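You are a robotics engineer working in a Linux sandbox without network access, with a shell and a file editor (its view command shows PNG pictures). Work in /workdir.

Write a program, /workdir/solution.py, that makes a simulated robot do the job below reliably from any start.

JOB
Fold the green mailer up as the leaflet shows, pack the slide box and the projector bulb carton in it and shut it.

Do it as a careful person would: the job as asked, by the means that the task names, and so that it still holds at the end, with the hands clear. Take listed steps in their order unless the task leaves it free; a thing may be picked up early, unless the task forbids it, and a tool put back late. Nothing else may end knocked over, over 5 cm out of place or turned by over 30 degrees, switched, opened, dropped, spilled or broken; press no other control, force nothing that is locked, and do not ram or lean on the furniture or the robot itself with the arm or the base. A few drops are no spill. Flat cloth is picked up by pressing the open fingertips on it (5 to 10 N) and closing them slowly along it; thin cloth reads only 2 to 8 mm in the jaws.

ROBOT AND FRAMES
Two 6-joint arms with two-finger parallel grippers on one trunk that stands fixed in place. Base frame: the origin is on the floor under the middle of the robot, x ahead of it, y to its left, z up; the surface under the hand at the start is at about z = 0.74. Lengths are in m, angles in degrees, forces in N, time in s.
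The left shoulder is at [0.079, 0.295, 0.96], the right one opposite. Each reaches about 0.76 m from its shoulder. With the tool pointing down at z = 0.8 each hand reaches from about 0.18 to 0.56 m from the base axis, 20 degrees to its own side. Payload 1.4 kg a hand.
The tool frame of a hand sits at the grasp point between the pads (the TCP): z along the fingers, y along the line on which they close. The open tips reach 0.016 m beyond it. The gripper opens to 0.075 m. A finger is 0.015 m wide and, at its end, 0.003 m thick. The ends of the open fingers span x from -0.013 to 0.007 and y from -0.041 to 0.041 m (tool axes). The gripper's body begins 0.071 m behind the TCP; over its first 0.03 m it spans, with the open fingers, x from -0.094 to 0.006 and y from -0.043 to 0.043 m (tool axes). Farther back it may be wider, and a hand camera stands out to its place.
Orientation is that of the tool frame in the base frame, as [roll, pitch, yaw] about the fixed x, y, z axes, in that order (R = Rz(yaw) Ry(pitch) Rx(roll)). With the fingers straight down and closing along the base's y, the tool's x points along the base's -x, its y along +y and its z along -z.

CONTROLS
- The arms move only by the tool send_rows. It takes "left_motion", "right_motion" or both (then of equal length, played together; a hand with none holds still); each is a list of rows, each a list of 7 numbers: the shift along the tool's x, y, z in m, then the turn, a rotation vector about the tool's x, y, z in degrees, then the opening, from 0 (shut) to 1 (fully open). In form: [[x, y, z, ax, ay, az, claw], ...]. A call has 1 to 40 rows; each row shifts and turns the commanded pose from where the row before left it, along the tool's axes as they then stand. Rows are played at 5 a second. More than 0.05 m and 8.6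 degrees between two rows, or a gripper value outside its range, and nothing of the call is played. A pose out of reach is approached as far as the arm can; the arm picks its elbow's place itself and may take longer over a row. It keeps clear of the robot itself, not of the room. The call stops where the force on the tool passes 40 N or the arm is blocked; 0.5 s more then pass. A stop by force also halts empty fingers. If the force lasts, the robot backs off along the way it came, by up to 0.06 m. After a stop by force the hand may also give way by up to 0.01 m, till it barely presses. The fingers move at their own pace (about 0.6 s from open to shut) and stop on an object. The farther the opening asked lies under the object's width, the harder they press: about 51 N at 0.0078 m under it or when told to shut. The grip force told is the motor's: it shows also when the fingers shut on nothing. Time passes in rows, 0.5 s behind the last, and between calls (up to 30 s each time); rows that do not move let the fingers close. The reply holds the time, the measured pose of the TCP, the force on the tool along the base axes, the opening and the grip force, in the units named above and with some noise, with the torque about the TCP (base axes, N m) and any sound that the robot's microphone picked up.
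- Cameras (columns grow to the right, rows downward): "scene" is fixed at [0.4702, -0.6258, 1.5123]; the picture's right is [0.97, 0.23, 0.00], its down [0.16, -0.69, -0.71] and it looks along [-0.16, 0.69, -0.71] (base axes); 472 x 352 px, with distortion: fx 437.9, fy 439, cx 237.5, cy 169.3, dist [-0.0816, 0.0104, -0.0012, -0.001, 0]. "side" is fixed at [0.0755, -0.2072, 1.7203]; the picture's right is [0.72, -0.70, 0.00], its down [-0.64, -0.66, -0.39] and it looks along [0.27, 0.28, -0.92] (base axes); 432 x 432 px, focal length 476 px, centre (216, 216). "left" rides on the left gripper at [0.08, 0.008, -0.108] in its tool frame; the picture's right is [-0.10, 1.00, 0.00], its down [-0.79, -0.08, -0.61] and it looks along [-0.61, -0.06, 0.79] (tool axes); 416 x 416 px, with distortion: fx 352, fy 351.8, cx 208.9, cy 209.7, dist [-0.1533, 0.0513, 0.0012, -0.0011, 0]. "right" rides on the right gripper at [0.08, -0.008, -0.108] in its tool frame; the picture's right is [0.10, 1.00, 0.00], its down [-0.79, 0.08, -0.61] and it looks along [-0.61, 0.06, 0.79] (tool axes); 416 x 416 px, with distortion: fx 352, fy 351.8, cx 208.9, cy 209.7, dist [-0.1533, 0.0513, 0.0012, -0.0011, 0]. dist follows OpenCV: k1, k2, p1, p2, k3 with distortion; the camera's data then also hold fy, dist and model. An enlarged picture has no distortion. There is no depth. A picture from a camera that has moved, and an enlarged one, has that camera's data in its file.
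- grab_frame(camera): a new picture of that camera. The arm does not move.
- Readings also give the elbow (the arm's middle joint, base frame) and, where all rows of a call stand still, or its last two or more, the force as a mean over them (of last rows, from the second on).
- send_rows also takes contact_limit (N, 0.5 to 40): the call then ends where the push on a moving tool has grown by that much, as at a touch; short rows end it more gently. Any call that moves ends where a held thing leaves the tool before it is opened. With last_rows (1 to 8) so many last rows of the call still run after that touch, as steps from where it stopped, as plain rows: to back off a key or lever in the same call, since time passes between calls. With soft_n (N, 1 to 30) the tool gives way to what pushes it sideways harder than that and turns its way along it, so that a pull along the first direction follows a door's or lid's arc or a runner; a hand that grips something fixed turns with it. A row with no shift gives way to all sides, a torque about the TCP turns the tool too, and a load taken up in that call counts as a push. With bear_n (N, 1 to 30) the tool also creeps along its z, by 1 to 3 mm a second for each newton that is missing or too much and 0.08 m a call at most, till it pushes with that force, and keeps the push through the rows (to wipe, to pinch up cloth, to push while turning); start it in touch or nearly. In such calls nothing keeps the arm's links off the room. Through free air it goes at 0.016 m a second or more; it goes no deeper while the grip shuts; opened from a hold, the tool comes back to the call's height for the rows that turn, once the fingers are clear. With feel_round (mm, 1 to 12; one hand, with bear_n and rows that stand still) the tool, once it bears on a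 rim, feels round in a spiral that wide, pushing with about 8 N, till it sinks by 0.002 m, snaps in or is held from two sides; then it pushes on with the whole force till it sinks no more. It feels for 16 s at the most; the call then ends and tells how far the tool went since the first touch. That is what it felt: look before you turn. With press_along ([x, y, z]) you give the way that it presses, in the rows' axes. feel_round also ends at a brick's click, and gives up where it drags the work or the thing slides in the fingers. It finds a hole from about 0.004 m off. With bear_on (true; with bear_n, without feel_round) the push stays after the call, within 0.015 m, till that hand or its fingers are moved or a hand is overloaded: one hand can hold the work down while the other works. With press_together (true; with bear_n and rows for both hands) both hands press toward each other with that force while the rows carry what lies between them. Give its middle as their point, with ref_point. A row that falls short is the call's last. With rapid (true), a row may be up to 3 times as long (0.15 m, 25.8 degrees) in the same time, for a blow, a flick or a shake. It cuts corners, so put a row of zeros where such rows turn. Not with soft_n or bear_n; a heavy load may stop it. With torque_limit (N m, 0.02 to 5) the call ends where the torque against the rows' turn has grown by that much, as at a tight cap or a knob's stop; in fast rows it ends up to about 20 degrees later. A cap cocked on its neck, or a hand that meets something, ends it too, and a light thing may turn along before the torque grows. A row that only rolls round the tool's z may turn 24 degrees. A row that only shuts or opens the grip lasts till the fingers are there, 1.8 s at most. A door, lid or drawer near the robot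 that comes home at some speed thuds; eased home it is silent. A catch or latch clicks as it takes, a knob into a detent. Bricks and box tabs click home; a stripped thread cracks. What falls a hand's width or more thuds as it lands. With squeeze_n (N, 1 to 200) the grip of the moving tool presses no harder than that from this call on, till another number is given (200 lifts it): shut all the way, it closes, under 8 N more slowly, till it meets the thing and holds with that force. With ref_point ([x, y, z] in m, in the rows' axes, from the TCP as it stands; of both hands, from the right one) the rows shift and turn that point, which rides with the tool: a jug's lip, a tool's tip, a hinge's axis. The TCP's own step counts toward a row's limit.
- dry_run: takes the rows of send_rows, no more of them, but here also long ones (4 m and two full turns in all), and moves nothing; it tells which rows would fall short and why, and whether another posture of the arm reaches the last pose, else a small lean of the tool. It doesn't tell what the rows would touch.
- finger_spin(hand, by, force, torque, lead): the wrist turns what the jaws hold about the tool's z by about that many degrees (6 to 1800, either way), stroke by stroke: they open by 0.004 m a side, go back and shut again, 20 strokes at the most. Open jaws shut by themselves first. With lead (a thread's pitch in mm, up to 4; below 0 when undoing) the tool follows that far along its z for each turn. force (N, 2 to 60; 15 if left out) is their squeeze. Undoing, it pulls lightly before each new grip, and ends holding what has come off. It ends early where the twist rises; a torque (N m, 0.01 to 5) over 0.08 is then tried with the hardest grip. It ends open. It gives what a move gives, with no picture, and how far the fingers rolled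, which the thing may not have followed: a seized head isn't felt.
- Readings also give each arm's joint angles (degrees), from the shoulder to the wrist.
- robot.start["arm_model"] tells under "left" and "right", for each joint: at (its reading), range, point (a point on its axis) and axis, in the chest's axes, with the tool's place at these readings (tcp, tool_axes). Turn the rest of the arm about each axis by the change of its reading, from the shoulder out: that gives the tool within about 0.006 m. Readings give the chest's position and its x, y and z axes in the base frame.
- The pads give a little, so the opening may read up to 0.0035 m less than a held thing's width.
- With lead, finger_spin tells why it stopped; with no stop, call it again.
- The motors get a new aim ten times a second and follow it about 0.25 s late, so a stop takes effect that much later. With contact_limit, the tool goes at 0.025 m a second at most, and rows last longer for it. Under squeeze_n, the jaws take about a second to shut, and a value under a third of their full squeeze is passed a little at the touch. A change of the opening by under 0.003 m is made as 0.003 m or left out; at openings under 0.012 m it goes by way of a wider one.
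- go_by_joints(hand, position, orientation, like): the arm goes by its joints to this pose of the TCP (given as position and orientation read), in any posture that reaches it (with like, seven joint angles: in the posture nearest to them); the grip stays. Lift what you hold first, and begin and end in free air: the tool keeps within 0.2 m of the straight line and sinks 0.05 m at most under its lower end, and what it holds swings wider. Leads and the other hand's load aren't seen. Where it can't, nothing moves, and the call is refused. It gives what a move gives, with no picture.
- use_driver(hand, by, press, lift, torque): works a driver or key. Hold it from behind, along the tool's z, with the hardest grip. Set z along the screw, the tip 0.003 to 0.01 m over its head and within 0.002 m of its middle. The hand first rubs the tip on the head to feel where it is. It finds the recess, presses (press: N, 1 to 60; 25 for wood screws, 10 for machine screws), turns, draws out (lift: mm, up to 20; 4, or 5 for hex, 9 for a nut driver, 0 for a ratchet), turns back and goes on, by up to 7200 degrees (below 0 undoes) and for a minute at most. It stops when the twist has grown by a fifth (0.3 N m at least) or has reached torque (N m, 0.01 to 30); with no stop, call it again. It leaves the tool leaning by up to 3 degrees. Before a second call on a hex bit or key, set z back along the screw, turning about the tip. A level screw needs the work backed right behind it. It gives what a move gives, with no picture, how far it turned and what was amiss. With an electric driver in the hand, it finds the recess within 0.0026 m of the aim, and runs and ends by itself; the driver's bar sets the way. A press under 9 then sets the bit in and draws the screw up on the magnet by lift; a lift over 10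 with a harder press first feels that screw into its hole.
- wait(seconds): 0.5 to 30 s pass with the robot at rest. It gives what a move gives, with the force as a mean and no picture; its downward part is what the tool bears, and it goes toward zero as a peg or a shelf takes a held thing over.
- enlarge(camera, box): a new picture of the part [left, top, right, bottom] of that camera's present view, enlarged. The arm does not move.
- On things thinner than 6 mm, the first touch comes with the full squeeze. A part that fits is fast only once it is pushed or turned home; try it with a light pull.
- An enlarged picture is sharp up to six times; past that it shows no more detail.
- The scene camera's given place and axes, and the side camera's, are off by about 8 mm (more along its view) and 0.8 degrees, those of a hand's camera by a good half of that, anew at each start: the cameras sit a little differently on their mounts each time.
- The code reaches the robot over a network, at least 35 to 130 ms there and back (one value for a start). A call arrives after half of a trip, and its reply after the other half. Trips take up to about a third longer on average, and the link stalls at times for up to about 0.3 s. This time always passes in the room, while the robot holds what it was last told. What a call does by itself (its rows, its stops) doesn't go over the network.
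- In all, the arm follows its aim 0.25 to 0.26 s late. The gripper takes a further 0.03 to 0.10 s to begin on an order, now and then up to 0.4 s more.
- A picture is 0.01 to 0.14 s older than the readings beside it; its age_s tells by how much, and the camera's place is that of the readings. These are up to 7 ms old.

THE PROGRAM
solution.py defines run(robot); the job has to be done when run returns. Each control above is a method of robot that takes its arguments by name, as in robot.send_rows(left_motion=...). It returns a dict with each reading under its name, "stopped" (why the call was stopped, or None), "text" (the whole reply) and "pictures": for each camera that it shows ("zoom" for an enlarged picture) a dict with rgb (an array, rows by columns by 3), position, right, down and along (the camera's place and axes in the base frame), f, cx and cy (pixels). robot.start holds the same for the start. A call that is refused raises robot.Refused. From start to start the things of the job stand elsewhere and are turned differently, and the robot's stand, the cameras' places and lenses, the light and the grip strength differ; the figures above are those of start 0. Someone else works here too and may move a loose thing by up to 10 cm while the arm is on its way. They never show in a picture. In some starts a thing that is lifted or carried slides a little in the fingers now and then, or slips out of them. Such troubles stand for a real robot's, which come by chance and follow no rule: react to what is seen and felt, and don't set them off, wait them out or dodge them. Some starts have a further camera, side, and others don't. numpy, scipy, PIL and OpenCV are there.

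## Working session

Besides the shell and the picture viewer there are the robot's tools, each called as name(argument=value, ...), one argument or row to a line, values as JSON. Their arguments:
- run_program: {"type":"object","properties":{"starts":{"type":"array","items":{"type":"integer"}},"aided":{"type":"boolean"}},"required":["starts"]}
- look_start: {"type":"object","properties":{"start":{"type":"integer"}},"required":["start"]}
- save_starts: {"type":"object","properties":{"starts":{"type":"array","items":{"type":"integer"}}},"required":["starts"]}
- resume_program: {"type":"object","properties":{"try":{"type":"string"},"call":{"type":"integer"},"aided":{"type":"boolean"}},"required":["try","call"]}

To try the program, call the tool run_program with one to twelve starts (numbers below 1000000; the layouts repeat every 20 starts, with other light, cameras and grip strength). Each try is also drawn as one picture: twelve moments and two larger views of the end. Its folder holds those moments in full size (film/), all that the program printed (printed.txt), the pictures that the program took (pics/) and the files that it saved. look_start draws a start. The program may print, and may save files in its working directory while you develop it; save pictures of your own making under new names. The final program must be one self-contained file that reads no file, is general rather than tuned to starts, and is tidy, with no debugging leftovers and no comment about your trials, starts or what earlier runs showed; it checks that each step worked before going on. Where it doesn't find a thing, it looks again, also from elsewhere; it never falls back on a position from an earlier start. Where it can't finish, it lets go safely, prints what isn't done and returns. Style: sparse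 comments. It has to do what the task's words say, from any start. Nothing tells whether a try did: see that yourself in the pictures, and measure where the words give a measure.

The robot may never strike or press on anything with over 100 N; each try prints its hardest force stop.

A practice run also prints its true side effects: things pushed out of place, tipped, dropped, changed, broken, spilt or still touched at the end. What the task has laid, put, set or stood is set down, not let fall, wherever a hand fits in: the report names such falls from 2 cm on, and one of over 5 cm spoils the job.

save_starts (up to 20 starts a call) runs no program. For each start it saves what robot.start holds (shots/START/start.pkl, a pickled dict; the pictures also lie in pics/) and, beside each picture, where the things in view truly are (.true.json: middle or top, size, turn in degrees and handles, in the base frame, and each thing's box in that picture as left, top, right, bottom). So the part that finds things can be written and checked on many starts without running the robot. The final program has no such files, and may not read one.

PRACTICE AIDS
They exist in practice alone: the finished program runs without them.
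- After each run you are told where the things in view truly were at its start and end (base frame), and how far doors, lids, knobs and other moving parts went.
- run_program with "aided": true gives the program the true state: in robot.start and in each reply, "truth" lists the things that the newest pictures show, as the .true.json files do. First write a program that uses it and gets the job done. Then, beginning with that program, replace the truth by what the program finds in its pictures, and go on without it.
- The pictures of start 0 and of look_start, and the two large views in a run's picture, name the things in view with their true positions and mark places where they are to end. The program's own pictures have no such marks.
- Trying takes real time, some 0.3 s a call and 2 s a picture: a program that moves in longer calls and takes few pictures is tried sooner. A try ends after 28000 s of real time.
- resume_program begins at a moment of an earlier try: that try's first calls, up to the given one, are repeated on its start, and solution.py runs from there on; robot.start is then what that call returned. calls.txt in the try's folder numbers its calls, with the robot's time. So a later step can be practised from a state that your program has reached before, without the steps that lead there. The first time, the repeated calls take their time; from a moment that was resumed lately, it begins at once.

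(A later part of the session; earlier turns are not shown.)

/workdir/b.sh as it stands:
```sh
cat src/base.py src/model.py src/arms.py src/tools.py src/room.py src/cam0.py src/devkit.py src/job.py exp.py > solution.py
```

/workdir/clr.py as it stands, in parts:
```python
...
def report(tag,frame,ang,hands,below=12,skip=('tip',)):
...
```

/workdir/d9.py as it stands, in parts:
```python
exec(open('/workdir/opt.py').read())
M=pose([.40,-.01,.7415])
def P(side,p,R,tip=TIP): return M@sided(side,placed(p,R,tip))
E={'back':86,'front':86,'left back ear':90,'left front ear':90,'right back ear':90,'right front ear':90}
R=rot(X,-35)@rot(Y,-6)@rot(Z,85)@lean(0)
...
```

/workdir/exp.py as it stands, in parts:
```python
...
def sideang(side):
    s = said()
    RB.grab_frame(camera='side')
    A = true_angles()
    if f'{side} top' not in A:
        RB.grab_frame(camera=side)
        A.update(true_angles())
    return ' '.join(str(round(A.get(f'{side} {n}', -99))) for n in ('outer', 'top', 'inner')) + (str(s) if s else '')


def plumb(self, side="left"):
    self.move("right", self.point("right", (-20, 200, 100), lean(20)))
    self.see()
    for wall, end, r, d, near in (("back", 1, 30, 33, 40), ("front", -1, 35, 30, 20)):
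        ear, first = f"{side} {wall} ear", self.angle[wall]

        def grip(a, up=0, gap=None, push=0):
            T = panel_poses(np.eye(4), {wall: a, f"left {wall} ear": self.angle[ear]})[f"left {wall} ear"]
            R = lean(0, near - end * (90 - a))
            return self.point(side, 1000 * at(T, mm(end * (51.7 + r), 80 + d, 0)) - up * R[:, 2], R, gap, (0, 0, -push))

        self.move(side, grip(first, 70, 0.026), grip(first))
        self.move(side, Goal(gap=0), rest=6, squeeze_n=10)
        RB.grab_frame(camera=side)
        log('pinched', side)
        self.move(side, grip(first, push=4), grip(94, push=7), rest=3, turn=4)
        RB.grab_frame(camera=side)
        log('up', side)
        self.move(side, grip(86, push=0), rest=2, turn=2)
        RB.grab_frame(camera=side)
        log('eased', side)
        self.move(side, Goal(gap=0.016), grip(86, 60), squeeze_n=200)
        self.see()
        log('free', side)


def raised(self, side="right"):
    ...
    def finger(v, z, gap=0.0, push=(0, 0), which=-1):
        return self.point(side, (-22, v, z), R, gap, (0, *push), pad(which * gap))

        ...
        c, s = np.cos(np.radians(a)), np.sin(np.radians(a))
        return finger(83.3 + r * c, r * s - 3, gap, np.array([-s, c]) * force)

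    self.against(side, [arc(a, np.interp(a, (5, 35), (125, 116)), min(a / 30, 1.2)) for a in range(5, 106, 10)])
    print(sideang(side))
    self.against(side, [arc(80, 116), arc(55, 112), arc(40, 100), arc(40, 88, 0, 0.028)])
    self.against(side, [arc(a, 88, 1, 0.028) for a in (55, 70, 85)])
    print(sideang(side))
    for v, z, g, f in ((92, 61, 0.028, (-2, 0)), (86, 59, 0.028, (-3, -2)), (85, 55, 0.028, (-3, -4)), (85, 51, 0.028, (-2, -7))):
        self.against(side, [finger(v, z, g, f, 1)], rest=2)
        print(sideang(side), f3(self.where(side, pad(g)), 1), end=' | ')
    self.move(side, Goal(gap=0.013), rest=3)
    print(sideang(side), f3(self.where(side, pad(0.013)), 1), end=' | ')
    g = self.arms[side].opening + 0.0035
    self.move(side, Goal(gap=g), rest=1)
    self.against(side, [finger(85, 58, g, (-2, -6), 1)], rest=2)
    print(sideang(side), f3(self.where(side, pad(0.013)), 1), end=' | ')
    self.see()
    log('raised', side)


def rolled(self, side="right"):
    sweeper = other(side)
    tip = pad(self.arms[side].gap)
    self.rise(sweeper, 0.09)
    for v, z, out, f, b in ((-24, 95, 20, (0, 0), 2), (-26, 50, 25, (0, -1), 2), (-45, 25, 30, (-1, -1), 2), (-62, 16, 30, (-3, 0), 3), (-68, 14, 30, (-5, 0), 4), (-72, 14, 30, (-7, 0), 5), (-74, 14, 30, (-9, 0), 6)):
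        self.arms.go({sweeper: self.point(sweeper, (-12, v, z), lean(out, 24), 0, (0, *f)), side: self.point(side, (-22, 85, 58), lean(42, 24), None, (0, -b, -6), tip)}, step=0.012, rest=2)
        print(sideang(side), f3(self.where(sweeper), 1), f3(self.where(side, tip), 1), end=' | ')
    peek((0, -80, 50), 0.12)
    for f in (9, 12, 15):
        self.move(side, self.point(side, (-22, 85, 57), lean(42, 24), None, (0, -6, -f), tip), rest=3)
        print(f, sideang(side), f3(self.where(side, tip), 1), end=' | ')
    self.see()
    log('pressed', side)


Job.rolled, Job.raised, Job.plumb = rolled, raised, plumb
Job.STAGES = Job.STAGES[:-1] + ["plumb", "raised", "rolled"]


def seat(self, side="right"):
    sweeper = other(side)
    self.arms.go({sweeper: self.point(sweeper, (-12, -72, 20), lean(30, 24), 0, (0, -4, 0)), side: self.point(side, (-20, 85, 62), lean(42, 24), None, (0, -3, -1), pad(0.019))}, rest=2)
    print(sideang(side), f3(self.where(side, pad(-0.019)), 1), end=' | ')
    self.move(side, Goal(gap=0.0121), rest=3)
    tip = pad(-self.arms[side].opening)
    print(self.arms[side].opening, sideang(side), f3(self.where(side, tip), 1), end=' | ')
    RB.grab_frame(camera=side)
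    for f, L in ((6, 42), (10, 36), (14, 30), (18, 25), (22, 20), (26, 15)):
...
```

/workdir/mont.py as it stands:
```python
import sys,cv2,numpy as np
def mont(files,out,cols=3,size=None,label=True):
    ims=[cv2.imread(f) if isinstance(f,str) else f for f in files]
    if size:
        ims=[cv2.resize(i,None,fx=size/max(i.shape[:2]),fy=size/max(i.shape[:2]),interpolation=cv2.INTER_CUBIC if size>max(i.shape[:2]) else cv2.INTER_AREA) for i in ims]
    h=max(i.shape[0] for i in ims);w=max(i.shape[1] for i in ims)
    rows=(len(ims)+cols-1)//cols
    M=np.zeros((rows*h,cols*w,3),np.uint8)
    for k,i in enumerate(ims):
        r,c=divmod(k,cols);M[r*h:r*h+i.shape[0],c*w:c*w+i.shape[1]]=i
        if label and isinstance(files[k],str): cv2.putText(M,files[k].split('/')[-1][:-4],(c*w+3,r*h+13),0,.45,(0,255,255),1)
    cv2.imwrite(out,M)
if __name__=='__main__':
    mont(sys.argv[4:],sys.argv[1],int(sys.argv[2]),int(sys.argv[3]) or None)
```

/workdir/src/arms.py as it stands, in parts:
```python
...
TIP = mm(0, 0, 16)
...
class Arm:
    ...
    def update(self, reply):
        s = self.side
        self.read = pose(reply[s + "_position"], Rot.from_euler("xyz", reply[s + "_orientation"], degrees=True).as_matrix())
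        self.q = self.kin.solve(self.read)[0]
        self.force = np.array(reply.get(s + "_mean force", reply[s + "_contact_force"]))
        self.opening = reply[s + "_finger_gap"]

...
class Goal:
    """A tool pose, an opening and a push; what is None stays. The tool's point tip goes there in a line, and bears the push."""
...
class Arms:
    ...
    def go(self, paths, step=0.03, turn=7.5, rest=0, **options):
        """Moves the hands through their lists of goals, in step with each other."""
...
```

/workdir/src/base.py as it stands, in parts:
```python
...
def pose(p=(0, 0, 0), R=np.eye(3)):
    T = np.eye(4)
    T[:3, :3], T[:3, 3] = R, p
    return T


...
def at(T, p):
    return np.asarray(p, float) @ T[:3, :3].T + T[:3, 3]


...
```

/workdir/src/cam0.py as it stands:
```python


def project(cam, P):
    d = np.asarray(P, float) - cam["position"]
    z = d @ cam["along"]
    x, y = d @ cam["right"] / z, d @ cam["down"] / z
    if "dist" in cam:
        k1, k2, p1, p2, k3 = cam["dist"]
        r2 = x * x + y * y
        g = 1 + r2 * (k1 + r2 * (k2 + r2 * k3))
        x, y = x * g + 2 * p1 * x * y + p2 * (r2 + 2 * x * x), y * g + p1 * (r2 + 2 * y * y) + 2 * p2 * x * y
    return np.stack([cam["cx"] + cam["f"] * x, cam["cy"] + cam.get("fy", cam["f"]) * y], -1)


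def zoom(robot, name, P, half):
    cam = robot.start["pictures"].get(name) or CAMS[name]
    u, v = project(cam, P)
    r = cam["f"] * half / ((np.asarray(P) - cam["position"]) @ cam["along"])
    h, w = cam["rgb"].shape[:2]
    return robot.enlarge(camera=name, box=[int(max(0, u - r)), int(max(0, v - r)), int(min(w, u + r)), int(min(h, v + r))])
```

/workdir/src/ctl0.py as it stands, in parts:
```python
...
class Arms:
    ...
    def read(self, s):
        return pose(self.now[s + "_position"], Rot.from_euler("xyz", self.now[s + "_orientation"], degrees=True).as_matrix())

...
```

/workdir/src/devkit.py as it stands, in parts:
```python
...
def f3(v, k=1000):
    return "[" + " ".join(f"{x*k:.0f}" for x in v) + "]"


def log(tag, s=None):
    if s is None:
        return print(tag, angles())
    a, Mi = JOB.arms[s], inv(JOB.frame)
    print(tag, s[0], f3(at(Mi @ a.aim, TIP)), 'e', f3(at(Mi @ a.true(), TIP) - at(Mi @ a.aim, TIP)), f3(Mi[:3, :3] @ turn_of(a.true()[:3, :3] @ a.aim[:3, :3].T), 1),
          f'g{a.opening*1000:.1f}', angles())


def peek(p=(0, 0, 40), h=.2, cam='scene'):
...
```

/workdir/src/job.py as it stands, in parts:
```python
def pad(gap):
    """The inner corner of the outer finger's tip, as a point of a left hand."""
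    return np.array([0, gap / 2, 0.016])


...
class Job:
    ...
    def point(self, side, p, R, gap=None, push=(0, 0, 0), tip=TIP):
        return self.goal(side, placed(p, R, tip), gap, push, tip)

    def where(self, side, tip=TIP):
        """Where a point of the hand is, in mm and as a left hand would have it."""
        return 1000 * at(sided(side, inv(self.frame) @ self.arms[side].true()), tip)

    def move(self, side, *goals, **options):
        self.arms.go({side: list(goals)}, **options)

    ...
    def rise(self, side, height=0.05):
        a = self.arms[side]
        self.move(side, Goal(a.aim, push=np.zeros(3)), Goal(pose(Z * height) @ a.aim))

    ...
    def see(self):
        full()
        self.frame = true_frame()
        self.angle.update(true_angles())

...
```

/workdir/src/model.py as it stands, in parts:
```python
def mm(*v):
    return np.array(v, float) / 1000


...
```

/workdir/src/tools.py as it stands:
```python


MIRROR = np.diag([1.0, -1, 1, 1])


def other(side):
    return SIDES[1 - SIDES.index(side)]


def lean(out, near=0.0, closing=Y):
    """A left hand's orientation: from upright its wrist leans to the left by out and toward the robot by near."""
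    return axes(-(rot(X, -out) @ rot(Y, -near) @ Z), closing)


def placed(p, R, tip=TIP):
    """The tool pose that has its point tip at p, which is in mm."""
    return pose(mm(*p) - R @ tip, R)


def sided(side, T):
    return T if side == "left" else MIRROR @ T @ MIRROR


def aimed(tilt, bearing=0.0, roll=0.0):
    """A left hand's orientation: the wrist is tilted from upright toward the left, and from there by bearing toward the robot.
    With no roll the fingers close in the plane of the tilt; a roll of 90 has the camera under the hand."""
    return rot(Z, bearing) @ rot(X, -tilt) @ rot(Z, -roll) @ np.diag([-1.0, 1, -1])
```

View /workdir/v/a.png

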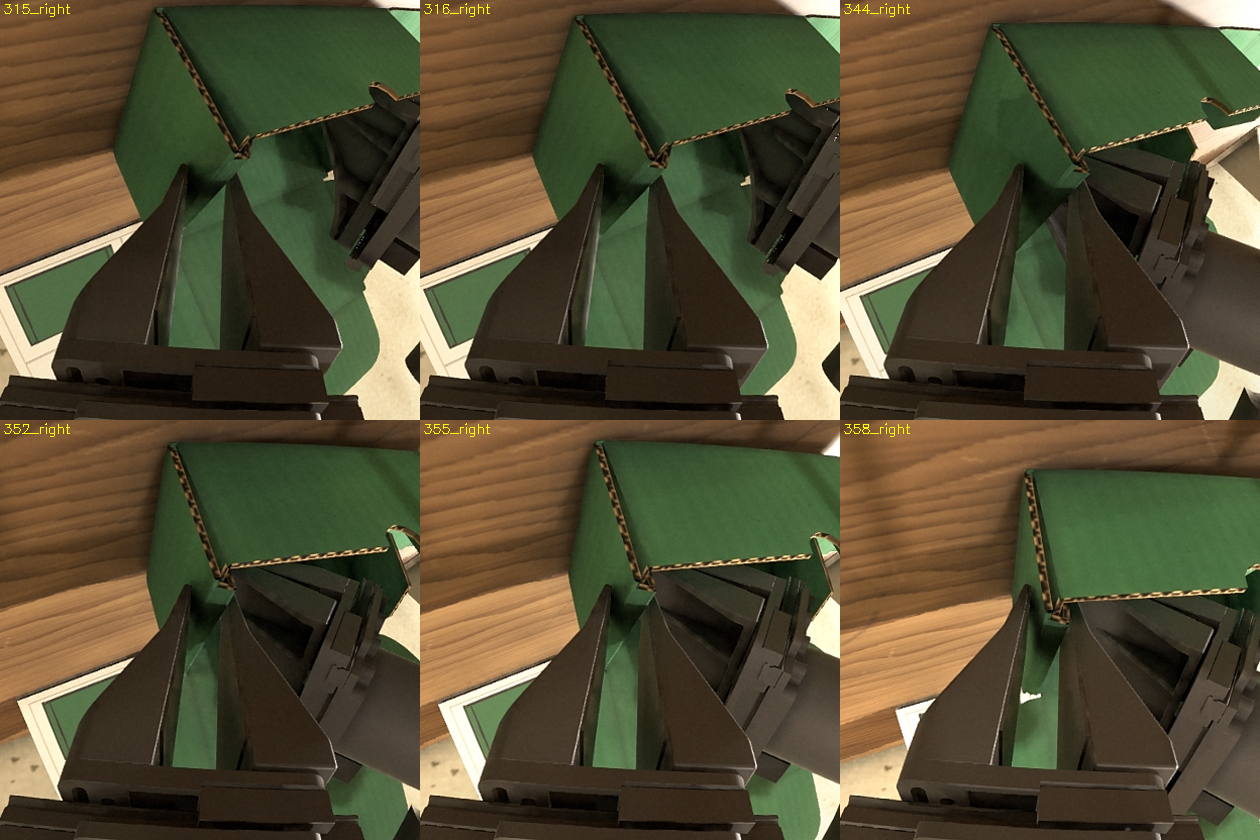

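```bash
cd /workdir && cat > d10.py <<'E'
exec(open('/workdir/opt.py').read())
M=pose([.40,-.01,.7415])
def P(side,p,R,tip=TIP): return M@sided(side,placed(p,R,tip))
E={'back':81,'front':84,'left back ear':90,'left front ear':90,'right back ear':90,'right front ear':90}
side='right';h='left'
a=dict(E); a.update(dict(zip([side+' outer',side+' top',side+' inner'],(90,67,113))))
for L,n,u in ((15,24,-15),(22,24,-15)):
  for out,near,hu in ((30,24,-6),(36,24,-6),(42,24,-6),(36,30,0)):
    report(str((L,n,out,near,hu)),M,a,{side:(P(side,(u,78,70),lean(L,n)),0.004),h:(P(h,(hu,-71,2),lean(out,near)),0)},14)
a.update({'left outer':90,'left top':67,'left inner':113})
side,h=h,side
for out,near,hu in ((30,24,-6),(36,24,-6)):
    report(str((out,near,hu)),M,a,{side:(P(side,(-15,78,70),lean(20,24)),0.004),h:(P(h,(hu,-71,2),lean(out,near)),0)},14)
E
python3 d10.py
```

```text
(15, 24, 30, 24, -6) | r q[30, 18, 123, 10, 90, 27] sp52 finger/Rinner:8 finger/Rtop:8 finger/Router:9 | l q[45, 44, 106, -8, 88, 39] sp69 finger/Rinner:4 finger/table:4 finger/Rfront ear:7 finger/Rback ear:9 rail/lid:9 finger/lid:9 rail/Rinner:10 rail/Rtop:10 rail/front:11 finger/Router:11 finger/Rtop:12 | LR rail/finger:-1
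(15, 24, 36, 24, -6) | r q[30, 18, 123, 10, 90, 27] sp52 finger/Rinner:8 finger/Rtop:8 finger/Router:9 | l q[43, 44, 111, -17, 84, 37] sp64 finger/table:4 finger/Rinner:5 rail/lid:8 finger/Rfront ear:9 rail/front:9 finger/lid:9 finger/Rback ear:10 finger/Router:12 finger/front:13 | LR rail/finger:7
(15, 24, 42, 24, -6) | r q[30, 18, 123, 10, 90, 27] sp52 finger/Rinner:8 finger/Rtop:8 finger/Router:9 | l q[42, 44, 115, -26, 80, 36] sp60 finger/table:3 rail/front:6 finger/Rinner:6 rail/lid:7 finger/Rfront ear:10 finger/lid:10 finger/Rback ear:11 finger/front:12 finger/Router:13 | LR rail/finger:15
(15, 24, 36, 30, 0) | r q[30, 18, 123, 10, 90, 27] sp52 finger/Rinner:8 finger/Rtop:8 finger/Router:9 | l q[45, 44, 114, -23, 90, 35] sp61 finger/table:3 rail/front:4 finger/Rinner:5 finger/Rfront ear:8 finger/Rback ear:8 rail/Rinner:9 rail/Rtop:9 finger/Router:11 finger/front:12 finger/Rtop:14 | LR rail/finger:4
(22, 24, 30, 24, -6) | r q[27, 17, 128, 4, 83, 25] sp47 finger/Rinner:8 finger/Rtop:8 finger/Router:8 | l q[45, 44, 106, -8, 88, 39] sp69 finger/Rinner:4 finger/table:4 finger/Rfront ear:7 finger/Rback ear:9 rail/lid:9 finger/lid:9 rail/Rinner:10 rail/Rtop:10 rail/front:11 finger/Router:11 finger/Rtop:12 | LR rail/finger:2
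(22, 24, 36, 24, -6) | r q[27, 17, 128, 4, 83, 25] sp47 finger/Rinner:8 finger/Rtop:8 finger/Router:8 | l q[43, 44, 111, -17, 84, 37] sp64 finger/table:4 finger/Rinner:5 rail/lid:8 finger/Rfront ear:9 rail/front:9 finger/lid:9 finger/Rback ear:10 finger/Router:12 finger/front:13 | LR rail/finger:10
(22, 24, 42, 24, -6) | r q[27, 17, 128, 4, 83, 25] sp47 finger/Rinner:8 finger/Rtop:8 finger/Router:8 | l q[42, 44, 115, -26, 80, 36] sp60 finger/table:3 rail/front:6 finger/Rinner:6 rail/lid:7 finger/Rfront ear:10 finger/lid:10 finger/Rback ear:11 finger/front:12 finger/Router:13 | LR rail/finger:18
(22, 24, 36, 30, 0) | r q[27, 17, 128, 4, 83, 25] sp47 finger/Rinner:8 finger/Rtop:8 finger/Router:8 | l q[45, 44, 114, -23, 90, 35] sp61 finger/table:3 rail/front:4 finger/Rinner:5 finger/Rfront ear:8 finger/Rback ear:8 rail/Rinner:9 rail/Rtop:9 finger/Router:11 finger/front:12 finger/Rtop:14 | LR rail/finger:7
(30, 24, -6) | l q[31, 19, 124, 6, 87, 28] sp51 finger/Linner:8 finger/Ltop:8 finger/Louter:9 | r q[43, 42, 111, -10, 87, 37] sp64 finger/Linner:4 finger/table:4 finger/Lfront ear:7 finger/Lback ear:9 rail/lid:9 finger/lid:9 rail/Linner:10 rail/Ltop:10 rail/front:11 finger/Louter:11 finger/Ltop:12 | LR finger/rail:1
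(36, 24, -6) | l q[31, 19, 124, 6, 87, 28] sp51 finger/Linner:8 finger/Ltop:8 finger/Louter:9 | r q[41, 42, 115, -19, 82, 36] sp60 finger/table:4 finger/Linner:5 rail/lid:8 finger/Lfront ear:9 rail/front:9 finger/lid:9 finger/Lback ear:10 finger/Louter:12 finger/front:13 | LR finger/rail:10
```

```bash
cd /workdir && python3 - <<'E'
s=open('exp.py').read()
i=s.index('    self.move(side, Goal(gap=0.013), rest=3)'); j=s.index('    self.see()\n    log(\'raised\'')
s=s[:i]+s[j:]
i=s.index('def rolled(')
s=s[:i]+'''def rolled(self, side="right"):
    sweeper = other(side)
    tip = pad(self.arms[side].gap)
    self.rise(sweeper, 0.08)
    for v, z, out, f, b in ((-28, 85, 20, (0, 0), 2), (-30, 45, 25, (0, -1), 2), (-45, 25, 30, (-1, -1), 2), (-62, 14, 35, (-3, 0), 3), (-70, 10, 35, (-6, 0), 5), (-72, 3, 35, (-6, -3), 5), (-72, 2, 35, (-4, -9), 2)):
        self.arms.go({sweeper: self.point(sweeper, (-8, v, z), lean(out, 23), 0, (0, *f)), side: self.point(side, (-22, 85, 50), lean(42, 24), None, (0, -b, -5), tip)}, step=0.012, rest=2)
        print(sideang(side), f3(self.where(sweeper), 1), f3(self.where(side, tip), 1), end=' | ')
    self.move(side, Goal(push=0 * Z), self.point(side, (-22, 95, 85), lean(42, 24)))
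    self.see()
    log('held', side)


def seat(self, side="right"):
    R = lean(22, 24)
    self.move(side, self.point(side, (-12, 79, 85), R, 0.004), rest=3)
    self.move(side, self.point(side, (-12, 79, 71), R), step=0.005, rest=2)
    for f in (5, 10, 15, 20, 25):
        self.move(side, self.point(side, (-12, 79, 69), R, None, (0, -0.17 * f, -f)), rest=3)
        print(f, sideang(side), f3(self.where(side), 1), end=' | ')
        RB.grab_frame(camera=side)
    self.see()
    log('pressed', side)


Job.rolled, Job.raised, Job.plumb, Job.seat = rolled, raised, plumb, seat
Job.STAGES = Job.STAGES[:-1] + ["plumb", "raised", "rolled", "seat"]
'''
open('exp.py','w').write(s)
E
sh b.sh
```

```text
(no output)
```

resume_program(
  try="071_start18",
  call=240,
  aided=true,
)

```text
start 18: the program ran to its end; ended at 439 s after 66 calls; force stops 0; side effects: ml box is still touched; ml box right roll is still touched; ml box right inner is still touched; picture: runs/084_start18/film.png
truly, at the start (base frame, m): green mailer middle [0.336, -0.103, 0.741], turned -91.0 degrees; slide box middle [0.49, 0.253, 0.749], turned -8.0 degrees; green mailer inside top [0.34, -0.103, 0.743], turned -91.0 degrees; projector bulb carton middle [0.543, -0.367, 0.749], turned -74.0 degrees; pump strainer middle [0.375, 0.65, 0.904], turned -90.0 degrees; pump housing middle [0.384, 0.642, 0.869], turned -90.0 degrees; pump gasket middle [0.375, 0.65, 0.841], turned -90.0 degrees; scrap tray middle [0.45, 0.415, 0.754], turned -90.0 degrees; worn impeller middle [0.27, 0.46, 0.753], turned -90.0 degrees; pump motor middle [0.375, 0.65, 0.828], turned -90.0 degrees; knurled panel nut middle [0.26, -0.551, 0.755], turned -90.0 degrees; knurled panel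 nut middle [0.26, -0.609, 0.755], turned -90.0 degrees; cartridge fuse middle [0.321, -0.58, 0.761], turned -90.0 degrees; cartridge fuse middle [0.369, -0.58, 0.761], turned -90.0 degrees; fuse parts board middle [0.35, -0.58, 0.752], turned -90.0 degrees; main plug middle [0.44, -0.58, 0.772], turned -90.0 degrees
truly, at the end (base frame, m): green mailer middle [0.418, -0.049, 0.741], turned -106.0 degrees; slide box middle [0.461, 0.286, 0.749], turned -1.0 degrees; green mailer inside top [0.422, -0.05, 0.743], turned -106.0 degrees; projector bulb carton middle [0.543, -0.367, 0.749], turned -74.0 degrees; green mailer right wall top middle [0.396, -0.125, 0.808], turned to 71.9 degrees (shut 90.0, open 0.0); green mailer right inner wall middle [0.398, -0.117, 0.777], turned to 99.3 degrees (shut 90.0, open 0.0); green mailer right outer wall middle [0.395, -0.128, 0.774], turned to 90.7 degrees (shut 90.0, open 0.0); green mailer right front ear middle [0.364, -0.115, 0.776], turned to 93.3 degrees (shut 90.0, open 0.0); green mailer right back ear middle [0.429, -0.134, 0.776], turned to 93.3 degrees (shut 90.0, open 0.0); green mailer front wall middle [0.364, -0.033, 0.773], turned to 80.8 degrees (shut 90.0, open 0.0); green mailer back wall middle [0.473, -0.064, 0.774], turned to 80.7 degrees (shut 90.0, open 0.0); green mailer right lid wing middle [0.459, -0.16, 0.855], turned to 0.1 degrees (shut 90.0, open 0.0); green mailer lid middle [0.486, -0.068, 0.855], turned to -0.4 degrees (shut 90.0, open 0.0); green mailer left front ear middle [0.408, 0.038, 0.776], turned to 90.3 degrees (shut 90.0, open 0.0); green mailer left back ear middle [0.473, 0.019, 0.776], turned to 88.5 degrees (shut 90.0, open 0.0); green mailer left outer wall middle [0.45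, 0.063, 0.742], turned to 0.0 degrees (shut 90.0, open 0.0)
truly, parts that move: green mailer left front ear turns from 90 (shut) to 0 (open) degrees: 90.3 at the start, 90.3 to 90.3 on the way, 90.3 at the end; green mailer right inner wall turns from 90 (shut) to 0 (open) degrees: 19.1 at the start, 19.1 to 100.8 on the way, 99.3 at the end; green mailer front wall turns from 90 (shut) to 0 (open) degrees: 84.5 at the start, 80.6 to 84.5 on the way, 80.8 at the end; green mailer left back ear turns from 90 (shut) to 0 (open) degrees: 88.5 at the start, 88.5 to 88.5 on the way, 88.5 at the end; green mailer left outer wall turns from 90 (shut) to 0 (open) degrees: 0.6 at the start, 0 to 0.6 on the way, 0 at the end; green mailer right wall top turns from 90 (shut) to 0 (open) degrees: -0.2 at the start, -0.2 to 77.3 on the way, 71.9 at the end; green mailer left lid wing turns from 90 (shut) to 0 (open) degrees: -1.1 at the start, -1.1 to -1 on the way, -1 at the end; green mailer right lid wing turns from 90 (shut) to 0 (open) degrees: 0.1 at the start, 0.1 to 0.1 on the way, 0.1 at the end
87 9 35
81 2 21
92 12 34 [-17 90 67] | 93 24 38 [-16 85 64] | 93 41 38 [-16 82 61] | 91 67 37 [-15 82 54] | raised r [-26 -74 58] e [6 3 3] [1 -1 -0] g28.1 ba=79 fr=84 Lbaea=88 Lfrea=90 Rbaea=96 Rfrea=101 Rin=37 Rou=91 Rto=67 | [0.402, -0.028, 0.741] y-3 t0
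== raised done at call 263, t=406
91 72 36 [-9 -27 86] [-18 80 52] | 90 77 44 [-9 -30 47] [-22 81 49] | 90 77 66 [-9 -48 31] [-31 85 44] | 90 75 88 [-8 -69 22] [-36 89 38] | 90 73 98 [-6 -82 23] [-37 88 38] | 90 72 101 [-7 -82 13] [-37 88 38] | 90 71 100 [-7 -81 7] [-36 89 38] | held r [-21 -82 85] e [-0 0 1] [0 -0 0] g28.1 ba=80 fr=81 Lbaea=88 Lfrea=90 Rbaea=89 Rfrea=89 Rin=100 Rou=89 Rto=71 | [0.418, -0.049, 0.741] y-16 t0
== rolled done at call 284, t=423
5 89 71 100 [-13 80 68] | 10 89 71 100 [-13 79 68] | 15 91 71 100 [-12 77 68] | 20 91 71 100 [-12 77 68] | 25 91 72 100 [-14 79 64] | pressed r [-12 -79 69] e [-2 0 -5] [0 1 -0] g4.8 ba=81 fr=81 Lbaea=88 Lfrea=90 Rbaea=93 Rfrea=93 Rin=99 Rou=91 Rto=72 | [0.418, -0.049, 0.741] y-16 t0
== seat done at call 306, t=438
```

```bash
cd /workdir && python3 - <<'E'
s=open('exp.py').read()
s=s.replace("return self.point(side, (-22, v, z), R, gap, (0, *push), pad(which * gap))","return self.point(side, (-10 if gap else -22, v, z), R, gap, (0, *push), pad(which * gap))")
s=s.replace("(85, 51, 0.028, (-2, -7))","(85, 52, 0.028, (-2, -6))")
i=s.index('    for v, z, out, f, b in'); j=s.index("        print(sideang(side), f3(self.where(sweeper)")
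s=s[:i]+'''    for v, z, out, f, b, h, d in ((-24, 85, 20, (0, 0), 2, 50, 5), (-26, 40, 25, (0, -1), 2, 47, 3), (-45, 18, 30, (-1, -1), 2, 45, 2), (-64, 10, 35, (-3, -1), 3, 45, 1), (-71, 8, 35, (-7, -2), 6, 47, 0), (-72, 4, 35, (-7, -6), 5, 47, 0), (-72, 4, 35, (-4, -10), 2, 47, 0)):
        self.arms.go({sweeper: self.point(sweeper, (-8, v, z), lean(out, 23), 0, (0, *f)), side: self.point(side, (-10, 85, h), lean(42, 24), None, (0, -b, -d), tip)}, step=0.012, rest=2)
'''+s[j:]
s=s.replace("self.point(side, (-22, 95, 85), lean(42, 24))","self.point(side, (-10, 95, 85), lean(42, 24))")
open('exp.py','w').write(s)
E
sh b.sh
```

```text
(no output)
```

resume_program(
  try="071_start18",
  call=240,
  aided=true,
)

```text
start 18: the program ran to its end; ended at 438 s after 66 calls; force stops 0; side effects: ml box is still touched; ml box right roll is still touched; ml box right inner is still touched; picture: runs/085_start18/film.png
truly, at the start (base frame, m): green mailer middle [0.336, -0.103, 0.741], turned -91.0 degrees; slide box middle [0.49, 0.253, 0.749], turned -8.0 degrees; green mailer inside top [0.34, -0.103, 0.743], turned -91.0 degrees; projector bulb carton middle [0.543, -0.367, 0.749], turned -74.0 degrees; pump strainer middle [0.375, 0.65, 0.904], turned -90.0 degrees; pump housing middle [0.384, 0.642, 0.869], turned -90.0 degrees; pump gasket middle [0.375, 0.65, 0.841], turned -90.0 degrees; scrap tray middle [0.45, 0.415, 0.754], turned -90.0 degrees; worn impeller middle [0.27, 0.46, 0.753], turned -90.0 degrees; pump motor middle [0.375, 0.65, 0.828], turned -90.0 degrees; knurled panel nut middle [0.26, -0.551, 0.755], turned -90.0 degrees; knurled panel nut middle [0.26, -0.609, 0.755], turned -90.0 degrees; cartridge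 fuse middle [0.321, -0.58, 0.761], turned -90.0 degrees; cartridge fuse middle [0.369, -0.58, 0.761], turned -90.0 degrees; fuse parts board middle [0.35, -0.58, 0.752], turned -90.0 degrees; main plug middle [0.44, -0.58, 0.772], turned -90.0 degrees
truly, at the end (base frame, m): green mailer middle [0.404, -0.034, 0.741], turned -94.0 degrees; slide box middle [0.461, 0.286, 0.749], turned -1.0 degrees; green mailer inside top [0.408, -0.034, 0.743], turned -94.0 degrees; projector bulb carton middle [0.543, -0.367, 0.749], turned -74.0 degrees; green mailer right wall top middle [0.398, -0.114, 0.808], turned to 68.9 degrees (shut 90.0, open 0.0); green mailer right inner wall middle [0.399, -0.11, 0.777], turned to 109.9 degrees (shut 90.0, open 0.0); green mailer right outer wall middle [0.398, -0.117, 0.774], turned to 90.2 degrees (shut 90.0, open 0.0); green mailer right front ear middle [0.366, -0.112, 0.775], turned to 89.7 degrees (shut 90.0, open 0.0); green mailer front wall middle [0.349, -0.031, 0.773], turned to 84.0 degrees (shut 90.0, open 0.0); green mailer right lid wing middle [0.467, -0.135, 0.855], turned to 0.1 degrees (shut 90.0, open 0.0); green mailer back wall middle [0.46, -0.038, 0.774], turned to 80.8 degrees (shut 90.0, open 0.0); green mailer lid middle [0.474, -0.039, 0.855], turned to -0.6 degrees (shut 90.0, open 0.0); green mailer left front ear middle [0.377, 0.048, 0.775], turned to 90.3 degrees (shut 90.0, open 0.0); green mailer left back ear middle [0.443, 0.044, 0.776], turned to 88.5 degrees (shut 90.0, open 0.0); green mailer tuck flap middle [0.487, -0.04, 0.932], turned to 0.0 degrees (shut 90.0, open 0.0); green mailer left outer wall middle [0.412, 0.082, 0.742], turned to 0.3 degrees (shut 90.0, open 0.0)
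truly, parts that move: green mailer left front ear turns from 90 (shut) to 0 (open) degrees: 90.3 at the start, 90.3 to 90.3 on the way, 90.3 at the end; green mailer right inner wall turns from 90 (shut) to 0 (open) degrees: 19.1 at the start, 19.1 to 110.1 on the way, 109.9 at the end; green mailer front wall turns from 90 (shut) to 0 (open) degrees: 84.5 at the start, 84 to 84.5 on the way, 84 at the end; green mailer left back ear turns from 90 (shut) to 0 (open) degrees: 88.5 at the start, 88.5 to 88.5 on the way, 88.5 at the end; green mailer left outer wall turns from 90 (shut) to 0 (open) degrees: 0.6 at the start, 0.1 to 0.6 on the way, 0.3 at the end; green mailer right wall top turns from 90 (shut) to 0 (open) degrees: -0.2 at the start, -0.2 to 74.9 on the way, 68.9 at the end; green mailer left lid wing turns from 90 (shut) to 0 (open) degrees: -1.1 at the start, -1.1 to -1 on the way, -1 at the end; green mailer right lid wing turns from 90 (shut) to 0 (open) degrees: 0.1 at the start, 0.1 to 0.1 on the way, 0.1 at the end
87 9 36
81 2 21
92 12 34 [-5 89 67] | 93 22 38 [-5 85 64] | 93 43 38 [-4 81 60] | 92 58 38 [-4 82 57] | raised r [-14 -74 59] e [6 3 5] [1 -1 -0] g28.1 ba=79 fr=84 Lbaea=88 Lfrea=90 Rbaea=98 Rfrea=107 Rin=38 Rou=92 Rto=58 | [0.402, -0.028, 0.741] y-3 t0
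== raised done at call 263, t=406
92 70 36 [-9 -23 86] [-6 81 53] | 91 74 48 [-9 -27 43] [-9 80 48] | 91 75 74 [-9 -47 22] [-16 82 42] | 91 73 96 [-9 -65 13] [-17 82 42] | 90 69 105 [-11 -75 13] [-16 84 43] | 90 69 110 [-13 -79 7] [-17 84 43] | 90 69 110 [-11 -80 7] [-16 84 43] | held r [-11 -89 85] e [-1 -1 -1] [-0 -0 0] g28.1 ba=80 fr=84 Lbaea=88 Lfrea=90 li=-1 Rbaea=90 Rfrea=90 Rin=110 Rou=90 Rto=69 | [0.404, -0.034, 0.741] y-4 t0
== rolled done at call 284, t=423
5 90 69 110 [-12 79 68] | 10 90 69 110 [-11 79 68] | 15 90 69 110 [-11 78 69] | 20 90 69 110 [-11 79 68] | 25 90 69 110 [-13 79 64] | pressed r [-12 -79 69] e [-1 -0 -5] [-0 0 -0] g3.4 ba=81 fr=84 Lbaea=88 Lfrea=90 Rbaea=90 Rfrea=90 Rin=110 Rou=90 Rto=69 | [0.404, -0.034, 0.741] y-4 t0
== seat done at call 306, t=438
```

```bash
cd /workdir && cat >> exp.py <<'E'


def look(self):
    self.move("right", Goal(push=0 * Z), self.point("right", (-12, 95, 100), lean(22, 24)), self.point("right", (-12, 200, 140), lean(22, 24)))
    for c in ("scene", "side"):
        peek((0, -76, 2), 0.035, c)
        peek((0, 76, 2), 0.035, c)
    self.rise("left", 0.1)
    self.move("left", self.point("left", (-10, 190, 120), lean(20, 0, X)))
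    self.see()
    log('free')
    for c in ("scene", "side"):
        peek((0, -76, 2), 0.035, c)
    self.move("left", self.point("left", (0, 60, 80), lean(10, 10, X)))
    c = RB.grab_frame(camera='left')['pictures']['left']
    for p in ((0, 76, 2), (0, 220, 2)):
        u, v = project(c, at(self.frame, mm(*p)))
        print(u, v)
        if 40 < u < 376 and 40 < v < 376:
            RB.enlarge(camera='left', box=[int(u - 40), int(v - 40), int(u + 40), int(v + 40)])


Job.look = look
Job.STAGES += ["look"]
E
sh b.sh
```

```text
(no output)
```

resume_program(
  try="085_start18",
  call=306,
  aided=true,
)

```text
start 18: the program ran to its end; ended at 451 s after 16 calls; force stops 0; side effects: none; picture: runs/086_start18/film.png
truly, at the start (base frame, m): green mailer middle [0.336, -0.103, 0.741], turned -91.0 degrees; slide box middle [0.49, 0.253, 0.749], turned -8.0 degrees; green mailer inside top [0.34, -0.103, 0.743], turned -91.0 degrees; projector bulb carton middle [0.543, -0.367, 0.749], turned -74.0 degrees; pump strainer middle [0.375, 0.65, 0.904], turned -90.0 degrees; pump housing middle [0.384, 0.642, 0.869], turned -90.0 degrees; pump gasket middle [0.375, 0.65, 0.841], turned -90.0 degrees; scrap tray middle [0.45, 0.415, 0.754], turned -90.0 degrees; worn impeller middle [0.27, 0.46, 0.753], turned -90.0 degrees; pump motor middle [0.375, 0.65, 0.828], turned -90.0 degrees; knurled panel nut middle [0.26, -0.551, 0.755], turned -90.0 degrees; knurled panel nut middle [0.26, -0.609, 0.755], turned -90.0 degrees; cartridge fuse middle [0.321, -0.58, 0.761], turned -90.0 degrees; cartridge fuse middle [0.369, -0.58, 0.761], turned -90.0 degrees; fuse parts board middle [0.35, -0.58, 0.752], turned -90.0 degrees; main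 plug middle [0.44, -0.58, 0.772], turned -90.0 degrees
truly, at the end (base frame, m): green mailer middle [0.403, -0.072, 0.741], turned -87.0 degrees; slide box middle [0.461, 0.286, 0.749], turned -1.0 degrees; green mailer inside top [0.407, -0.071, 0.743], turned -87.0 degrees; projector bulb carton middle [0.543, -0.367, 0.749], turned -74.0 degrees; green mailer left back ear middle [0.432, 0.011, 0.776], turned to 88.5 degrees (shut 90.0, open 0.0); green mailer left front ear middle [0.366, 0.006, 0.775], turned to 90.3 degrees (shut 90.0, open 0.0); green mailer left lid wing middle [0.468, 0.028, 0.854], turned to -1.0 degrees (shut 90.0, open 0.0); green mailer lid middle [0.473, -0.068, 0.855], turned to -0.5 degrees (shut 90.0, open 0.0); green mailer front wall middle [0.348, -0.074, 0.773], turned to 83.9 degrees (shut 90.0, open 0.0); green mailer back wall middle [0.459, -0.068, 0.774], turned to 80.6 degrees (shut 90.0, open 0.0); green mailer left outer wall middle [0.396, 0.044, 0.742], turned to 0.0 degrees (shut 90.0, open 0.0); green mailer right wall top middle [0.409, -0.194, 0.796], turned to 41.6 degrees (shut 90.0, open 0.0); green mailer right inner wall middle [0.408, -0.165, 0.811], turned to 66.0 degrees (shut 90.0, open 0.0); green mailer left wall top middle [0.394, 0.08, 0.742], turned to -0.0 degrees (shut 90.0, open 0.0); green mailer tuck flap middle [0.487, -0.067, 0.932], turned to 0.0 degrees (shut 90.0, open 0.0); green mailer right lid wing middle [0.478, -0.163, 0.855], turned to 0.1 degrees (shut 90.0, open 0.0)
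truly, parts that move: green mailer left front ear turns from 90 (shut) to 0 (open) degrees: 90.3 at the start, 90.3 to 90.3 on the way, 90.3 at the end; green mailer right inner wall turns from 90 (shut) to 0 (open) degrees: 19.1 at the start, 19.1 to 110.3 on the way, 66 at the end; green mailer front wall turns from 90 (shut) to 0 (open) degrees: 84.5 at the start, 83.9 to 84.5 on the way, 83.9 at the end; green mailer left back ear turns from 90 (shut) to 0 (open) degrees: 88.5 at the start, 88.5 to 88.5 on the way, 88.5 at the end; green mailer left outer wall turns from 90 (shut) to 0 (open) degrees: 0.6 at the start, 0 to 0.6 on the way, 0 at the end; green mailer right wall top turns from 90 (shut) to 0 (open) degrees: -0.2 at the start, -0.2 to 74.9 on the way, 41.6 at the end; green mailer left lid wing turns from 90 (shut) to 0 (open) degrees: -1.1 at the start, -1.1 to -1 on the way, -1 at the end; green mailer right lid wing turns from 90 (shut) to 0 (open) degrees: 0.1 at the start, 0.1 to 0.1 on the way, 0.1 at the end
free Lbaea=88 Lfrea=90 Lliwi=-1 Rbaea=87 Rfrea=89 Rin=66 Rou=52 Rto=42 | [0.403, -0.072, 0.741] y3 t0
193.71677328033877 36.37829964568857
-5.549058406575796 -2693.287792291858
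== look done at call 322, t=450
```

```bash
cd /workdir && d=runs/086_start18/pics; python3 mont.py v/a.png 4 330 $(ls $d/*zoom.png) $(ls $d/*_left.png | tail -1)
```

```text
(no output)
```

View /workdir/v/a.png

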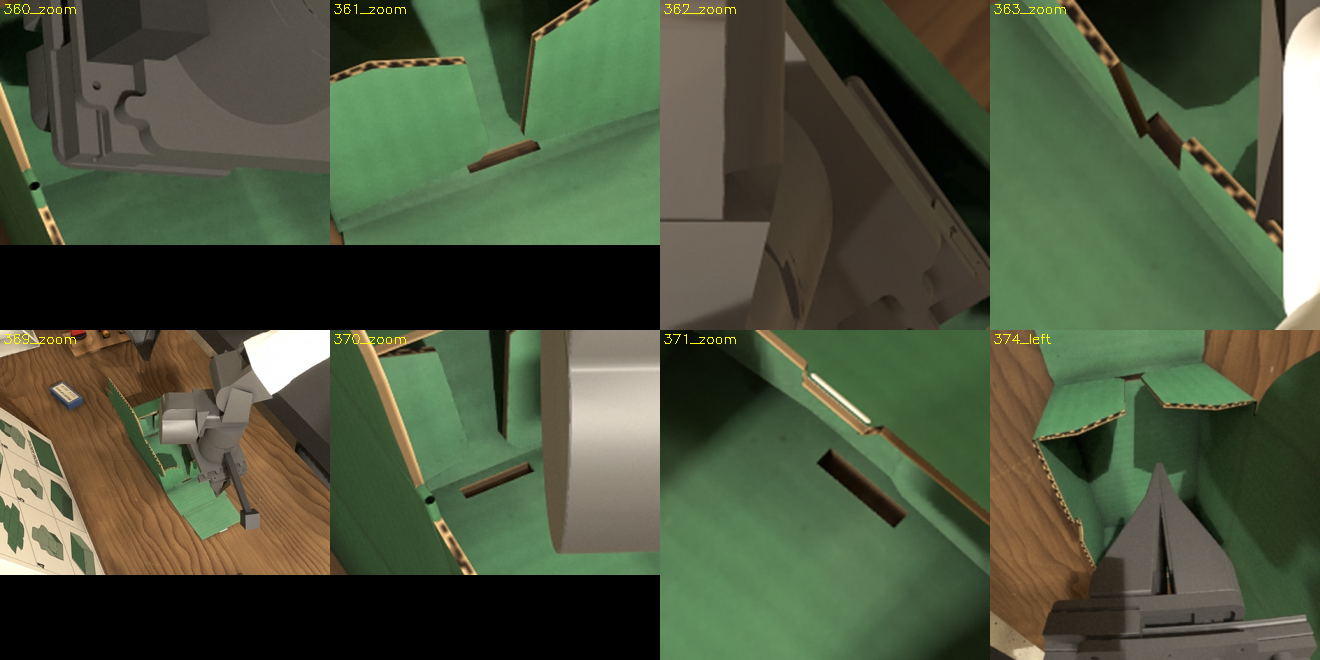

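```bash
cd /workdir && python3 - <<'E'
s=open('exp.py').read()
s=s.replace("    R = lean(22, 24)\n    self.move(side, self.point(side, (-12, 79, 85)","    R = lean(3, 24)\n    self.move(side, self.point(side, (-12, 79, 85)")
s=s.replace("(-12, 79, 71)","(-12, 78, 72)").replace("(-12, 79, 69), R, None, (0, -0.17 * f, -f)","(-12, 78, 70), R, None, (0, -0.05 * f, -f)")
s=s.replace('Job.STAGES += ["look"]','')
open('exp.py','w').write(s)
E
sh b.sh
```

```text
(no output)
```

resume_program(
  try="085_start18",
  call=284,
  aided=true,
)

```text
start 18: the program ran to its end; ended at 438 s after 22 calls; force stops 0; side effects: ml box is still touched; ml box right roll is still touched; ml box right inner is still touched; picture: runs/087_start18/film.png
truly, at the start (base frame, m): green mailer middle [0.336, -0.103, 0.741], turned -91.0 degrees; slide box middle [0.49, 0.253, 0.749], turned -8.0 degrees; green mailer inside top [0.34, -0.103, 0.743], turned -91.0 degrees; projector bulb carton middle [0.543, -0.367, 0.749], turned -74.0 degrees; pump strainer middle [0.375, 0.65, 0.904], turned -90.0 degrees; pump housing middle [0.384, 0.642, 0.869], turned -90.0 degrees; pump gasket middle [0.375, 0.65, 0.841], turned -90.0 degrees; scrap tray middle [0.45, 0.415, 0.754], turned -90.0 degrees; worn impeller middle [0.27, 0.46, 0.753], turned -90.0 degrees; pump motor middle [0.375, 0.65, 0.828], turned -90.0 degrees; knurled panel nut middle [0.26, -0.551, 0.755], turned -90.0 degrees; knurled panel nut middle [0.26, -0.609, 0.755], turned -90.0 degrees; cartridge fuse middle [0.321, -0.58, 0.761], turned -90.0 degrees; cartridge fuse middle [0.369, -0.58, 0.761], turned -90.0 degrees; fuse parts board middle [0.35, -0.58, 0.752], turned -90.0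 degrees; main plug middle [0.44, -0.58, 0.772], turned -90.0 degrees
truly, at the end (base frame, m): green mailer middle [0.404, -0.034, 0.741], turned -94.0 degrees; slide box middle [0.461, 0.286, 0.749], turned -1.0 degrees; green mailer inside top [0.408, -0.035, 0.743], turned -94.0 degrees; projector bulb carton middle [0.543, -0.367, 0.749], turned -74.0 degrees; green mailer right wall top middle [0.398, -0.114, 0.808], turned to 69.5 degrees (shut 90.0, open 0.0); green mailer right inner wall middle [0.399, -0.11, 0.777], turned to 109.3 degrees (shut 90.0, open 0.0); green mailer right outer wall middle [0.398, -0.117, 0.774], turned to 89.9 degrees (shut 90.0, open 0.0); green mailer right front ear middle [0.366, -0.112, 0.775], turned to 89.7 degrees (shut 90.0, open 0.0); green mailer front wall middle [0.349, -0.031, 0.773], turned to 84.0 degrees (shut 90.0, open 0.0); green mailer right lid wing middle [0.468, -0.135, 0.855], turned to 0.1 degrees (shut 90.0, open 0.0); green mailer back wall middle [0.46, -0.038, 0.774], turned to 80.8 degrees (shut 90.0, open 0.0); green mailer lid middle [0.474, -0.039, 0.855], turned to -0.6 degrees (shut 90.0, open 0.0); green mailer left front ear middle [0.377, 0.047, 0.775], turned to 90.3 degrees (shut 90.0, open 0.0); green mailer left back ear middle [0.443, 0.044, 0.776], turned to 88.5 degrees (shut 90.0, open 0.0); green mailer tuck flap middle [0.487, -0.04, 0.932], turned to 0.0 degrees (shut 90.0, open 0.0); green mailer left outer wall middle [0.412, 0.081, 0.742], turned to 0.3 degrees (shut 90.0, open 0.0)
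truly, parts that move: green mailer left front ear turns from 90 (shut) to 0 (open) degrees: 90.3 at the start, 90.3 to 90.3 on the way, 90.3 at the end; green mailer right inner wall turns from 90 (shut) to 0 (open) degrees: 19.1 at the start, 19.1 to 110 on the way, 109.3 at the end; green mailer front wall turns from 90 (shut) to 0 (open) degrees: 84.5 at the start, 84 to 84.5 on the way, 84 at the end; green mailer left back ear turns from 90 (shut) to 0 (open) degrees: 88.5 at the start, 88.5 to 88.5 on the way, 88.5 at the end; green mailer left outer wall turns from 90 (shut) to 0 (open) degrees: 0.6 at the start, 0.1 to 0.6 on the way, 0.3 at the end; green mailer right wall top turns from 90 (shut) to 0 (open) degrees: -0.2 at the start, -0.2 to 74.9 on the way, 69.5 at the end; green mailer left lid wing turns from 90 (shut) to 0 (open) degrees: -1.1 at the start, -1.1 to -1 on the way, -1 at the end; green mailer right lid wing turns from 90 (shut) to 0 (open) degrees: 0.1 at the start, 0.1 to 0.1 on the way, 0.1 at the end
5 90 69 110 [-12 77 70] | 10 90 69 110 [-11 76 70] | 15 90 69 110 [-11 75 71] | 20 90 69 109 [-12 76 70] | 25 90 70 109 [-13 76 67] | pressed r [-12 -78 70] e [-1 2 -3] [0 0 -0] g4.5 ba=81 fr=84 Lbaea=88 Lfrea=90 Rbaea=90 Rfrea=90 Rin=109 Rou=90 Rto=70 | [0.404, -0.034, 0.741] y-4 t0
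== seat done at call 306, t=438
```

```bash
cd /workdir && sed -i "s/str(round(A.get(f'{side} {n}', -99)))/str(A.get(f'{side} {n}', -99))/" exp.py && cat >> exp.py <<'E'


def more(self, side="right"):
    sweeper = other(side)
    R = lean(3, 24)

    def both(f, b, z=14):
        self.arms.go({sweeper: self.point(sweeper, (-8, -73, z), lean(35, 23), 0, (0, -b, 0)), side: self.point(side, (-12, 77, 70), R, None, (0, -0.6 * b, -f))}, rest=3)
        print(f, b, sideang(side), f3(self.where(side), 1), f3(self.where(sweeper), 1))

    for f, b in ((14, 2), (10, 5), (10, 8), (8, 11), (16, 11), (24, 11), (24, 4), (30, 2)):
        both(f, b)
    self.see()
    log('pressed', side)


Job.more = more
Job.STAGES += ["more"]
E
sh b.sh
```

```text
(no output)
```

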